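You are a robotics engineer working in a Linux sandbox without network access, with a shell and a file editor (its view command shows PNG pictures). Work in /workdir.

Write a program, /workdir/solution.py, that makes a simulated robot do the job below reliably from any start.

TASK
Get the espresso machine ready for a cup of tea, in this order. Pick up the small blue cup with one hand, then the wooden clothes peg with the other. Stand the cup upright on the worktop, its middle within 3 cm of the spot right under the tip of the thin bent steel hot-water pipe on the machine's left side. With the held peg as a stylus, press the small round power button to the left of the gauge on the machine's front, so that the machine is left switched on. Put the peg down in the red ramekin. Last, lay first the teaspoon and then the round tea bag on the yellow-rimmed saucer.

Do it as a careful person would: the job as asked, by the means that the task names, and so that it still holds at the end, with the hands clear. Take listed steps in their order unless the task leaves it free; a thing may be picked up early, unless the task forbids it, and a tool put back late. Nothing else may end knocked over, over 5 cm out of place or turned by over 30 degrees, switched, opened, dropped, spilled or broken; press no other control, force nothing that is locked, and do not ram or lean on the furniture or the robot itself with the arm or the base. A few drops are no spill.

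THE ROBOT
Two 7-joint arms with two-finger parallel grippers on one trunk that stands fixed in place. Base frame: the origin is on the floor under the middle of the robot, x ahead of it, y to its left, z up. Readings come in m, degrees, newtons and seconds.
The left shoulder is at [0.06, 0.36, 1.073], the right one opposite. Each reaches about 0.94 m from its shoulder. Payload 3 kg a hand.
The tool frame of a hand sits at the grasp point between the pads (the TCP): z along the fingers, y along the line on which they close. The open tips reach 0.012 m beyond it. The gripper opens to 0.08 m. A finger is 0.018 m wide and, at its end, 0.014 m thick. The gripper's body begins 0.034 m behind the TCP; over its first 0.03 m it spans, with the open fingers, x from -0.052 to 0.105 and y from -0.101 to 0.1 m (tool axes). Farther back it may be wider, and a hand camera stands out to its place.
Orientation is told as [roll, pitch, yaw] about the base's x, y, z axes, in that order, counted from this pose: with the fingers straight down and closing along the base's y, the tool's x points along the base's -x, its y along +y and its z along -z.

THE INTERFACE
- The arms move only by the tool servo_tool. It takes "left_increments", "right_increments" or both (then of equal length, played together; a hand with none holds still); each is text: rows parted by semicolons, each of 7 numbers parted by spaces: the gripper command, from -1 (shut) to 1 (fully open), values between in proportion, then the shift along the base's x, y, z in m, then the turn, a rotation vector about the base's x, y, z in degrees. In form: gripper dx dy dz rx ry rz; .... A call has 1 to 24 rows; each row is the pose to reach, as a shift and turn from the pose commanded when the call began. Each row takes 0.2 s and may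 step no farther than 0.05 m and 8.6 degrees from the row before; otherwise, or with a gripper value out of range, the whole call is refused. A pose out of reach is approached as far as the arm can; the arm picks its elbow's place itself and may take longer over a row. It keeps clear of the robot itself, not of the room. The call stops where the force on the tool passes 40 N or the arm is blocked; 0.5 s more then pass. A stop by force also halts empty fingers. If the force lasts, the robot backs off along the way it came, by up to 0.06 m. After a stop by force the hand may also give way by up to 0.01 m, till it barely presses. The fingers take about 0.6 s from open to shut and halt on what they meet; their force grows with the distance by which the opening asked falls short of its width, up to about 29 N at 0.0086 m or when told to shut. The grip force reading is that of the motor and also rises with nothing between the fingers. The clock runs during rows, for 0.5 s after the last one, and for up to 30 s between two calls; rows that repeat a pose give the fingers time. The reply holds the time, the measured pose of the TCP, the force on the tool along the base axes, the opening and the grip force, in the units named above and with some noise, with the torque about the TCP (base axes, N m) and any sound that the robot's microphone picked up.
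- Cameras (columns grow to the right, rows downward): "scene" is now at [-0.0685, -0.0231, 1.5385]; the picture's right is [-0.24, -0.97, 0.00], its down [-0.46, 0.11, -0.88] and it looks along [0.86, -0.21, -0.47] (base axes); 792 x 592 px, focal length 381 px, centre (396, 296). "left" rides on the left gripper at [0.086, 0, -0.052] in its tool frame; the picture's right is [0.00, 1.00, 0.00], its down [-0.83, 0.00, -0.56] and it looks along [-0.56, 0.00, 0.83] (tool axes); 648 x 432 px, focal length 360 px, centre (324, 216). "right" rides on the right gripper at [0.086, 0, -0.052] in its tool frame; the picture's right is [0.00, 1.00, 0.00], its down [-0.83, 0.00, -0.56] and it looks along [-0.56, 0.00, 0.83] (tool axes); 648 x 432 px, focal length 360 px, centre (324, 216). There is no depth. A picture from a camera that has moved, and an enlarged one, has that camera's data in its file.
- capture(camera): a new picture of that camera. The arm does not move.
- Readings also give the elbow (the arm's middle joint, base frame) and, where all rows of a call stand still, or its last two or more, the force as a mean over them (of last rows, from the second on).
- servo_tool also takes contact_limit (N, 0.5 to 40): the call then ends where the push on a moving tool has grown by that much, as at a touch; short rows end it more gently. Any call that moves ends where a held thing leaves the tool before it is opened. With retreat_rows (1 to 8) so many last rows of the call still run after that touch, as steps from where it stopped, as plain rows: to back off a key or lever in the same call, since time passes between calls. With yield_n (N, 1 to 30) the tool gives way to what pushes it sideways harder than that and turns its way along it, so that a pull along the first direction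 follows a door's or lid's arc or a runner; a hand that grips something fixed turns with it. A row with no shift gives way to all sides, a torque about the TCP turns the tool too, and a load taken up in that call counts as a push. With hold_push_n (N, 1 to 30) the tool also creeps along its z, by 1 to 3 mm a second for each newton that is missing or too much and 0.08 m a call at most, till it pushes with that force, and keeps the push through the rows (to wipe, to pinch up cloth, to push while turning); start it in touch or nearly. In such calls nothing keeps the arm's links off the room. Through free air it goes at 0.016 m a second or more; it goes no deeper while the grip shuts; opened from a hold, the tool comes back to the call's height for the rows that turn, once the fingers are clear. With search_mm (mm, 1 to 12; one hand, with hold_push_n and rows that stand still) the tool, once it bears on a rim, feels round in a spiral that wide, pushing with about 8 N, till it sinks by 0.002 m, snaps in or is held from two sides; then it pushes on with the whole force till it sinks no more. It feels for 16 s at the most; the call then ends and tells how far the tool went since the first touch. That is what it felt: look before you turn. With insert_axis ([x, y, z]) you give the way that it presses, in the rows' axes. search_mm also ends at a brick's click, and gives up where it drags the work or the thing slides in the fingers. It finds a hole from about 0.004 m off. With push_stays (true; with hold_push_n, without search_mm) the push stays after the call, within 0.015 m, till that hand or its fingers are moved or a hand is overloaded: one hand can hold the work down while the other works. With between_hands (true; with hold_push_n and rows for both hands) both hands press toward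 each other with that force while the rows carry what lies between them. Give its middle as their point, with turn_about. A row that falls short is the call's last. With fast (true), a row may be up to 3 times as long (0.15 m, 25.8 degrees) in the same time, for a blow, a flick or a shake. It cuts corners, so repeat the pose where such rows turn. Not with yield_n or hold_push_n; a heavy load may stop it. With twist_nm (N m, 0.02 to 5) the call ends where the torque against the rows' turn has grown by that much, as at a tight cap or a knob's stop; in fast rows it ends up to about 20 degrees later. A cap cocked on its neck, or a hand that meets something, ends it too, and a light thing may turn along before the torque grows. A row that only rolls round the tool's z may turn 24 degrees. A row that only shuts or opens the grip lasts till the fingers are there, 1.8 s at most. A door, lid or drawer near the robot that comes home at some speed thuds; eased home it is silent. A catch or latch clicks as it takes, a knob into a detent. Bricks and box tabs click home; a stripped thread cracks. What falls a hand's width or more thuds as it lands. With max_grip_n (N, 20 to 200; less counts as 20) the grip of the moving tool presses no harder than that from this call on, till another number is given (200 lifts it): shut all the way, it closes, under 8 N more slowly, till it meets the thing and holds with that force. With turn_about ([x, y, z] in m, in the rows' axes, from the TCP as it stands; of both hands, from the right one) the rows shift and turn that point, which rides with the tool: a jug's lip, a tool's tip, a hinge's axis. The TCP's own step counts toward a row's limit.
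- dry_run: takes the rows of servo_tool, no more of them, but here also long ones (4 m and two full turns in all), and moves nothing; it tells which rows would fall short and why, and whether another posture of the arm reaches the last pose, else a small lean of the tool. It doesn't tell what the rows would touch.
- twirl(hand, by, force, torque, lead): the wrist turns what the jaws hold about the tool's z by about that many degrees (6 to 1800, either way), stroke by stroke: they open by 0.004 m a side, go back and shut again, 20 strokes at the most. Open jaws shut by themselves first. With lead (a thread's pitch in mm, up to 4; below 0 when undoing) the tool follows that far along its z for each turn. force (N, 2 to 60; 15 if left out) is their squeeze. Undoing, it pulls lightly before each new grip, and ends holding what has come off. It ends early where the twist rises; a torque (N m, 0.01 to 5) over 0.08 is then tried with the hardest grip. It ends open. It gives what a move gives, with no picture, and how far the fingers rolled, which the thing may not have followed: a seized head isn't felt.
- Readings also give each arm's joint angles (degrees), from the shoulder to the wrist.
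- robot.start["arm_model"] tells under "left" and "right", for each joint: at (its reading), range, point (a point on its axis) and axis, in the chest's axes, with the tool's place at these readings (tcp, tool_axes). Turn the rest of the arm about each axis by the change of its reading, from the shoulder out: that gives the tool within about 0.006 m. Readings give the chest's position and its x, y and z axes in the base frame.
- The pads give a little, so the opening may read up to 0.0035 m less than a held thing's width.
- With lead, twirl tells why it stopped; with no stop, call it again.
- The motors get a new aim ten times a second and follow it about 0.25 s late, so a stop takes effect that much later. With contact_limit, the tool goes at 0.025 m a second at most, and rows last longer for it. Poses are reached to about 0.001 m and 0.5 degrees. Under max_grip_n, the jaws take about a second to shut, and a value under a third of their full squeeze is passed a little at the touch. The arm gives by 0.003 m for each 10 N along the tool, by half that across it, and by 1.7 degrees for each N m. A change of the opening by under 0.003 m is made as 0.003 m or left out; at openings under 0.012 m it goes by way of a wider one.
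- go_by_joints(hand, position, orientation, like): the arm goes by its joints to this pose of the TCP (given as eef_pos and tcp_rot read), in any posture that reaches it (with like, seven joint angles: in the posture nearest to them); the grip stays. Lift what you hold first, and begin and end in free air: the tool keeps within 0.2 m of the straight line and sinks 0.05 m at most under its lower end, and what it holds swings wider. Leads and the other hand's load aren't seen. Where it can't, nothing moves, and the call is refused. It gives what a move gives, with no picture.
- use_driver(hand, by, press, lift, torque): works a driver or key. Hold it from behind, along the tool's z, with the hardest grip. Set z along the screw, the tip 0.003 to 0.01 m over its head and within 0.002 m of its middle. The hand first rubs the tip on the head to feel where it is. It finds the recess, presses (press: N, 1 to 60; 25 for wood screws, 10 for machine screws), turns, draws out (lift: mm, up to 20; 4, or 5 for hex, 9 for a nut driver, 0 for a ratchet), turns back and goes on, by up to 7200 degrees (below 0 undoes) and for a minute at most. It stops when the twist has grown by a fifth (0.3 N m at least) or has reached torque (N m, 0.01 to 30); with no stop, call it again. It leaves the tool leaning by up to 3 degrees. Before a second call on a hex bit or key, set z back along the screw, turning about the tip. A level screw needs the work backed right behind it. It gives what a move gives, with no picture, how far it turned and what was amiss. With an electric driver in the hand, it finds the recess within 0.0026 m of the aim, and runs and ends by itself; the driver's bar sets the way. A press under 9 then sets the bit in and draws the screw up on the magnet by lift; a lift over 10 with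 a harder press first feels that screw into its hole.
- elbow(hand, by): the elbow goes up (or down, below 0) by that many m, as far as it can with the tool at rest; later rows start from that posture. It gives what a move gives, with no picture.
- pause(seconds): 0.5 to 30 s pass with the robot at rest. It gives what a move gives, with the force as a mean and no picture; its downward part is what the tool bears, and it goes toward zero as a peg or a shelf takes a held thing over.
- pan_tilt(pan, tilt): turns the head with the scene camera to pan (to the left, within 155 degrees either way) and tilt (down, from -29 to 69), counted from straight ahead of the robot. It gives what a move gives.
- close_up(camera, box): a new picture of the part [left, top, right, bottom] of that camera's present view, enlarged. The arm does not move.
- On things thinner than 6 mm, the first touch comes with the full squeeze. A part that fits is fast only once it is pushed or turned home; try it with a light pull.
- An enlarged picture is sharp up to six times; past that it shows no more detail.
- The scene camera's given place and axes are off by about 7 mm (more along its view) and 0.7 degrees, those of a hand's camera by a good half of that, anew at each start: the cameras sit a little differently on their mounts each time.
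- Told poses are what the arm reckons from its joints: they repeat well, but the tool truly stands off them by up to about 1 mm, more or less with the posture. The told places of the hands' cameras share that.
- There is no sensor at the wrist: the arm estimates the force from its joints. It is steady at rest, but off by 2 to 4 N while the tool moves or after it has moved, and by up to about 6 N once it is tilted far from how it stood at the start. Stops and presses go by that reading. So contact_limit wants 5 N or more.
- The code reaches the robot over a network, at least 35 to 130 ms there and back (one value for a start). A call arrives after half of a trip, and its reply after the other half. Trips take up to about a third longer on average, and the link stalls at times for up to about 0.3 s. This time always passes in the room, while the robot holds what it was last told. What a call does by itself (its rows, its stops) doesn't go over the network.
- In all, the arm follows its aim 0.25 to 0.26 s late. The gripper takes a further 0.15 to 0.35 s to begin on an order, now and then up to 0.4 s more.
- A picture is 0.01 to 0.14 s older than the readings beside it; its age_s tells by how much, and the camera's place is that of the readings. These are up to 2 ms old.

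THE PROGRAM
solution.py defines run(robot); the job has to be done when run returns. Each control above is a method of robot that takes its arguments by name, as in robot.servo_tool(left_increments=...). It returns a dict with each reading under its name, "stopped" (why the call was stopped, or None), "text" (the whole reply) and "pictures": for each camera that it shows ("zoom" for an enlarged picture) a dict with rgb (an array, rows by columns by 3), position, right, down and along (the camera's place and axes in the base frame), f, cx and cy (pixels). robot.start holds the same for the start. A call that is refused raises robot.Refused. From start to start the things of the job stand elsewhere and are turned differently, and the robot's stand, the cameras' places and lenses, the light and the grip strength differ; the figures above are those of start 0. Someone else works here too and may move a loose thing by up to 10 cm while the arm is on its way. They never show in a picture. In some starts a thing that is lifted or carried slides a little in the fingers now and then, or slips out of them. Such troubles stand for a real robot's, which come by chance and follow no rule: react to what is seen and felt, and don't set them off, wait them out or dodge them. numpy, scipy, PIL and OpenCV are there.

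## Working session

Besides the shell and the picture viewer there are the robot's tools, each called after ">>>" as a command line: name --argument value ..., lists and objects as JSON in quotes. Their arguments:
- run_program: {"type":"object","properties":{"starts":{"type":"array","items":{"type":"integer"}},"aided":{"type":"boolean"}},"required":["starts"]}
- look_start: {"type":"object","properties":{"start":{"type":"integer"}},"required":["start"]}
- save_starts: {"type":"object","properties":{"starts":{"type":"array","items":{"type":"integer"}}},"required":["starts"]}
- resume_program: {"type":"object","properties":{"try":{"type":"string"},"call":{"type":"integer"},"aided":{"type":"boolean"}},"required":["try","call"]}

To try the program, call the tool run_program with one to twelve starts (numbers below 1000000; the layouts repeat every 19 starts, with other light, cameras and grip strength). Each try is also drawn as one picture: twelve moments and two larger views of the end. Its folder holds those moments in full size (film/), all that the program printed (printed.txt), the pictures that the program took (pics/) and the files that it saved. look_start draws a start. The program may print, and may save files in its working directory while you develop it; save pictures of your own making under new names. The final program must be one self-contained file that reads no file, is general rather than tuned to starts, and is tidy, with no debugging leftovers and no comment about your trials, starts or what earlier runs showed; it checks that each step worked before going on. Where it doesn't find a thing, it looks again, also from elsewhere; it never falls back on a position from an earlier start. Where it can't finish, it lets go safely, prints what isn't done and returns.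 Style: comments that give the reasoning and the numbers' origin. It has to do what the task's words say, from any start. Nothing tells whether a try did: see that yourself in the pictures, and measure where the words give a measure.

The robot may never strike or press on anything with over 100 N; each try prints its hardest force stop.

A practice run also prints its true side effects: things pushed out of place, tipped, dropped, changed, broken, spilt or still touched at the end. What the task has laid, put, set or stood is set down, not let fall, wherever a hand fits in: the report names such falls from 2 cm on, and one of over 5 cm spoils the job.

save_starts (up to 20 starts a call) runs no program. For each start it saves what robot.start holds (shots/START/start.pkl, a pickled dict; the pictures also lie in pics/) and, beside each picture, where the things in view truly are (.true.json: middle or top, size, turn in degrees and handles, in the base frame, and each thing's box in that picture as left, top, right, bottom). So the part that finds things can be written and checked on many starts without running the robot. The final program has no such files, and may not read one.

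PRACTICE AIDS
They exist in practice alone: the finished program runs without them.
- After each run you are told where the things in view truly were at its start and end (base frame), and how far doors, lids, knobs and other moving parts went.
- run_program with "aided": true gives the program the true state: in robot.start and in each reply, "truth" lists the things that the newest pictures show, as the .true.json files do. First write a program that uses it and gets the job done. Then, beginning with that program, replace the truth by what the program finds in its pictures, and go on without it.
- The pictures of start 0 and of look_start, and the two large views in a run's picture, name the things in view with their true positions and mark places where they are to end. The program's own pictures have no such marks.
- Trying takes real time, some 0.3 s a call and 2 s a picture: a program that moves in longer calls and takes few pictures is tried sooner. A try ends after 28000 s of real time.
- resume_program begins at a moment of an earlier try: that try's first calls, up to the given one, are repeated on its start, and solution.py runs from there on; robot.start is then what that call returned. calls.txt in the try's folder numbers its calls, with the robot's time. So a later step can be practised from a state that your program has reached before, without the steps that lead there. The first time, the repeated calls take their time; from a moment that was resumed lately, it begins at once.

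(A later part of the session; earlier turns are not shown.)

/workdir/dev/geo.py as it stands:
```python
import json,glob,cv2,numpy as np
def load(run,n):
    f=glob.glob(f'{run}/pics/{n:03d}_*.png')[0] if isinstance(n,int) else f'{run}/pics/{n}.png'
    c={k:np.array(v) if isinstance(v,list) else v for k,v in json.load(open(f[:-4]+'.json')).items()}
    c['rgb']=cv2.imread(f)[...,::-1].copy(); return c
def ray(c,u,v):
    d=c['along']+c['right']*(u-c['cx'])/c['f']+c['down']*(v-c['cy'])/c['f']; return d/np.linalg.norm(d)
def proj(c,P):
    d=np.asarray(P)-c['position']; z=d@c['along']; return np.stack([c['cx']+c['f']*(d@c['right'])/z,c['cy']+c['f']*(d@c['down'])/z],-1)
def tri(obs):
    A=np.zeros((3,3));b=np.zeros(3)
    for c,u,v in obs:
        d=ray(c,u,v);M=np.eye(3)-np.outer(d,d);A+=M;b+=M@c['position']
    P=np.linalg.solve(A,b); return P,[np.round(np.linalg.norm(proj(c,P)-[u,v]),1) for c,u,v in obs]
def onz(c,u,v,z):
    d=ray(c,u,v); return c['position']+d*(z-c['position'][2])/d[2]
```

View /workdir/start0/pics/000_scene.png

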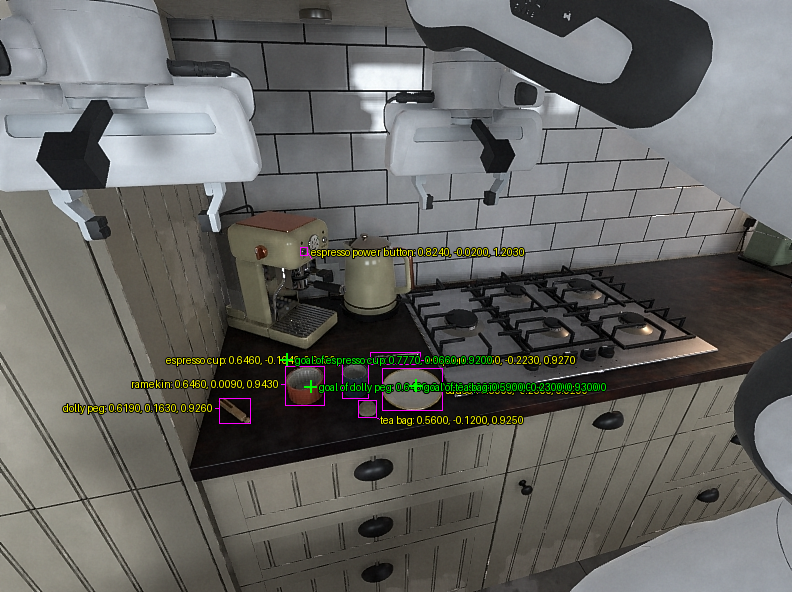

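```bash
cd /workdir; python3 - <<'E'
import pickle,json,numpy as np
for s in range(19):
    d=pickle.load(open(f'shots/{s}/start.pkl','rb'))
    T={}
    for c in ['scene','left','right']:
        for t in json.load(open(f'shots/{s}/pics/000_{c}.true.json'))['things']: T[t['name']]=t
    off=np.array(T['hot water spout spot']['top'])-[0.777,0.066,0.92]
    def f(n):
        t=T.get(n)
        if not t: return n[:3]+' ?'
        return '%s(%.3f,%.3f,%s)'%(n[-3:],*(np.array(t['centre'])-off)[:2],t.get('yaw',''))
    print(s,off[:2].round(2),*[f(n) for n in ['espresso cup','dolly peg','ramekin','teaspoon','saucer','tea bag']],'L',np.round(d['left_eef_pos'],2),'R',np.round(d['right_eef_pos'],2))
E
ls runs/*/pics; cat dev/t8.py dev/mont.py
```

```text
0 [0. 0.] cup(0.646,-0.104,0.0) peg(0.619,0.163,130.0) kin(0.646,0.009,-2.0) oon(0.725,-0.223,96.0) cer(0.590,-0.230,0.0) bag(0.560,-0.120,) L [0.32 0.1  1.43] R [ 0.42 -0.24  1.41]
1 [0. 0.] cup(0.699,-0.110,0.0) peg(0.600,0.149,0.0) kin(0.570,0.020,0.0) oon(0.720,-0.240,0.0) cer(0.590,-0.230,0.0) bag(0.560,-0.120,) L [0.32 0.11 1.44] R [ 0.42 -0.24  1.43]
2 [0.   0.05] cup(0.684,-0.009,0.0) peg(0.713,0.164,-157.0) kin(0.527,0.153,-85.0) oon(0.748,-0.218,26.0) cer(0.590,-0.230,0.0) bag(0.560,-0.120,) L [0.44 0.21 1.39] R [ 0.4  -0.11  1.42]
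3 [0.05 0.05] cup(0.689,0.018,0.0) peg(0.698,0.132,32.0) kin(0.531,0.112,104.0) oon(0.776,-0.228,-126.0) cer(0.590,-0.230,0.0) bag(0.560,-0.120,) L [0.47 0.27 1.37] R [ 0.47 -0.12  1.38]
4 [ 0.1  -0.05] cup(0.683,-0.110,0.0) peg(0.664,0.115,-148.0) kin(0.569,-0.017,105.0) oon(0.767,-0.219,158.0) cer(0.590,-0.230,0.0) bag(0.560,-0.120,) L [0.47 0.12 1.36] R [ 0.37 -0.17  1.44]
5 [0.1 0. ] cup(0.768,-0.159,0.0) peg(0.678,0.085,-3.0) kin(0.578,-0.015,164.0) oon(0.764,-0.224,175.0) cer(0.590,-0.230,0.0) bag(0.560,-0.120,) L [0.33 0.08 1.44] R [ 0.41 -0.25  1.41]
6 [0.05 0.05] cup(0.724,-0.174,0.0) peg(0.668,0.087,143.0) kin(0.558,-0.006,79.0) oon(0.749,-0.260,-15.0) cer(0.590,-0.230,0.0) bag(0.560,-0.120,) L [0.38 0.15 1.41] R [ 0.39 -0.14  1.43]
7 [0. 0.] cup(0.679,-0.106,0.0) peg(0.656,0.101,30.0) kin(0.527,0.104,-107.0) oon(0.773,-0.248,78.0) cer(0.590,-0.230,0.0) bag(0.560,-0.120,) L [0.46 0.15 1.38] R [ 0.5  -0.19  1.37]
8 [0.  0.1] cup(0.665,-0.042,0.0) peg(0.648,0.110,-121.0) kin(0.526,0.063,96.0) oon(0.763,-0.233,105.0) cer(0.553,-0.249,-82.0) bag(0.560,-0.120,) L [0.44 0.2  1.42] R [ 0.4  -0.08  1.39]
9 [0.05 0.05] cup(0.736,-0.268,0.0) peg(0.684,0.167,163.0) kin(0.522,0.096,87.0) oon(0.766,-0.191,-176.0) cer(0.590,-0.230,0.0) bag(0.560,-0.120,) L [0.43 0.22 1.43] R [ 0.43 -0.22  1.38]
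10 [0.05 0.  ] cup(0.669,-0.072,0.0) peg(0.633,0.118,17.0) kin(0.538,0.013,17.0) oon(0.747,-0.225,33.0) cer(0.590,-0.230,0.0) bag(0.560,-0.120,) L [0.4  0.11 1.41] R [ 0.46 -0.16  1.36]
11 [0.05 0.05] cup(0.699,-0.110,0.0) peg(0.600,0.149,0.0) kin(0.570,0.020,0.0) oon(0.720,-0.240,0.0) cer(0.590,-0.230,0.0) bag(0.560,-0.120,) L [0.44 0.21 1.42] R [ 0.47 -0.13  1.36]
12 [ 0.05 -0.05] cup(0.663,-0.116,0.0) peg(0.652,0.126,50.0) kin(0.600,0.012,-176.0) oon(0.758,-0.216,84.0) cer(0.590,-0.230,0.0) bag(0.560,-0.120,) L [0.5  0.16 1.36] R [ 0.43 -0.23  1.39]
13 [0.05 0.05] cup(0.665,-0.113,0.0) peg(0.675,0.112,-33.0) kin(0.551,0.123,-44.0) oon(0.720,-0.240,0.0) cer(0.590,-0.230,0.0) bag(0.560,-0.120,) L [0.49 0.19 1.37] R [ 0.38 -0.17  1.44]
14 [0.05 0.05] cup(0.660,-0.106,0.0) peg(0.674,0.081,-47.0) kin(0.567,0.162,82.0) oon(0.714,-0.202,35.0) cer(0.547,-0.255,9.0) bag(0.560,-0.120,) L [0.42 0.25 1.35] R [ 0.46 -0.14  1.36]
15 [0.  0.1] cup(0.684,-0.009,0.0) peg(0.694,0.129,122.0) kin(0.554,0.074,-112.0) oon(0.749,-0.180,-145.0) cer(0.590,-0.230,0.0) bag(0.560,-0.120,) L [0.41 0.26 1.4 ] R [ 0.32 -0.09  1.42]
16 [0. 0.] cup(0.727,-0.153,0.0) peg(0.640,0.119,44.0) kin(0.651,-0.042,-33.0) oon(0.766,-0.287,177.0) cer(0.590,-0.230,0.0) bag(0.560,-0.120,) L [0.4  0.11 1.4 ] R [ 0.43 -0.23  1.36]
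17 [0. 0.] cup(0.750,-0.281,0.0) peg(0.619,0.164,34.0) kin(0.638,-0.080,144.0) oon(0.759,-0.215,-172.0) cer(0.590,-0.230,0.0) bag(0.560,-0.120,) L [0.47 0.13 1.35] R [ 0.52 -0.23  1.35]
18 [ 0.05 -0.05] cup(0.658,-0.079,0.0) peg(0.586,0.161,-157.0) kin(0.535,0.032,20.0) oon(0.738,-0.224,98.0) cer(0.556,-0.249,-174.0) bag(0.560,-0.120,) L [0.39 0.12 1.41] R [ 0.47 -0.24  1.37]
runs/002_start0/pics:
000_left.json
000_left.png
000_right.json
000_right.png
000_scene.json
000_scene.png
001_zoom.json
001_zoom.png
002_zoom.json
002_zoom.png
003_zoom.json
003_zoom.png
004_zoom.json
004_zoom.png
005_zoom.json
005_zoom.png
006_zoom.json
006_zoom.png
007_left.json
007_left.png

runs/003_start0/pics:
000_left.json
000_left.png
000_right.json
000_right.png
000_scene.json
000_scene.png
003_right.json
003_right.png
006_right.json
006_right.png
008_right.json
008_right.png
009_zoom.json
009_zoom.png
011_right.json
011_right.png
014_right.json
014_right.png
015_zoom.json
015_zoom.png
017_right.json
017_right.png
018_zoom.json
018_zoom.png
021_right.json
021_right.png
023_right.json
023_right.png
026_left.json
026_left.png
028_left.json
028_left.png
029_scene.json
029_scene.png

runs/004_start0/pics:
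000_left.json
000_left.png
000_right.json
000_right.png
000_scene.json
000_scene.png
044_scene.json
044_scene.png
049_scene.json
049_scene.png

runs/005_start6/pics:
000_left.json
000_left.png
000_right.json
000_right.png
000_scene.json
000_scene.png
004_zoom.json
004_zoom.png
005_right.json
005_right.png
007_zoom.json
007_zoom.png
008_right.json
008_right.png
012_zoom.json
012_zoom.png
013_left.json
013_left.png
015_zoom.json
015_zoom.png
016_scene.json
016_scene.png
019_zoom.json
019_zoom.png
020_zoom.json
020_zoom.png
import pickle
exec(open('../src/p0_head.py').read()+open('../src/p1_geometry.py').read()+open('../src/p2_picture.py').read())
from base import pose
import geo
PAD_CORNERS=np.array([[0.009,-0.0495,-0.0042],[0.009,0.0495,-0.0042]])
SC=np.array([0.0022,0.0022,0.005,0.004,0.004,0.004])
def mounts(s):
    d=pickle.load(open(f'../shots/{s}/start.pkl','rb')); M={}
    for h in ('left','right'):
        p,R=pose(d,h); px,ql=pad_corners(Picture(d['pictures'][h]),p,R); M[h]=mount_error(d['pictures'][h],p+PAD_CORNERS@R.T,px,SC)
    return M
M=mounts(0); print(M)
C={}
for n in (3,6,8,11,14,17,21,23,26,28):
    c=geo.load('../runs/003_start0',n); P=Picture(c,M['left' if n>24 else 'right']); c.update(position=P.position,right=P.axes[:,0],down=P.axes[:,1],along=P.axes[:,2]); C[n]=c
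src=open('t1.py').read(); exec(src[src.index("P={"):src.index("m=np.array")])
m=np.array([0.8575,-0.05,0]); a=np.radians(-38); ex=heading(a); ey=heading(a+np.pi/2)
for k,o in P.items():
    p,e=geo.tri([(C[n],*uv) for n,uv in o.items()]); print(k,p.round(4),'M',np.round([(p-m)@ex,(p-m)@ey],4),np.array(e))
# rectified front panel from view 8, side views of things
def rect(c,o,eu,ev,w,h,res):
    u,v=np.meshgrid(np.arange(-w,w,res),np.arange(h,-h,-res)); px=geo.proj(c,o+u[...,None]*eu+v[...,None]*ev).astype(np.float32)-0.5
    im=cv2.remap(c['rgb'][...,::-1],px[...,0],px[...,1],cv2.INTER_CUBIC); im=(255*(im/255.)**0.7).astype(np.uint8)
    for x in np.arange(-round(w,2),w,0.01):
        for y in np.arange(-round(h,2),h,0.01): cv2.circle(im,(int((x+w)/res),int((h-y)/res)),2 if abs(x)+abs(y)<1e-6 else 1,(0,0,255),-1)
    return im
a=[rect(C[n],m+UP*1.203+ey*0.003,ex,UP,0.1,0.06,0.0002) for n in (8,14)]
cv2.imwrite('m1.png',np.hstack(a))
import sys,cv2,numpy as np
out=sys.argv[1]; cols=int(sys.argv[2]); sc=float(sys.argv[3]); fs=sys.argv[4:]
ims=[]
for f in fs:
    im=cv2.imread(f); im=cv2.resize(im,None,fx=sc,fy=sc,interpolation=cv2.INTER_AREA if sc<1 else cv2.INTER_CUBIC)
    cv2.putText(im,f[-34:],(3,14),0,0.45,(0,255,255),1); ims.append(im)
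h=max(i.shape[0] for i in ims); w=max(i.shape[1] for i in ims)
rows=(len(ims)+cols-1)//cols
M=np.zeros((rows*h,cols*w,3),np.uint8)
for k,i in enumerate(ims): M[k//cols*h:k//cols*h+i.shape[0],k%cols*w:k%cols*w+i.shape[1]]=i
cv2.imwrite(out,M)
```

```bash
cd /workdir; python3 dev/mont.py dev/m1.png 3 1 runs/003_start0/pics/{000,003,006,008,011,014,017,021,023}_right.png runs/003_start0/pics/{000,026,028}_left.png
```

```text
(no output)
```

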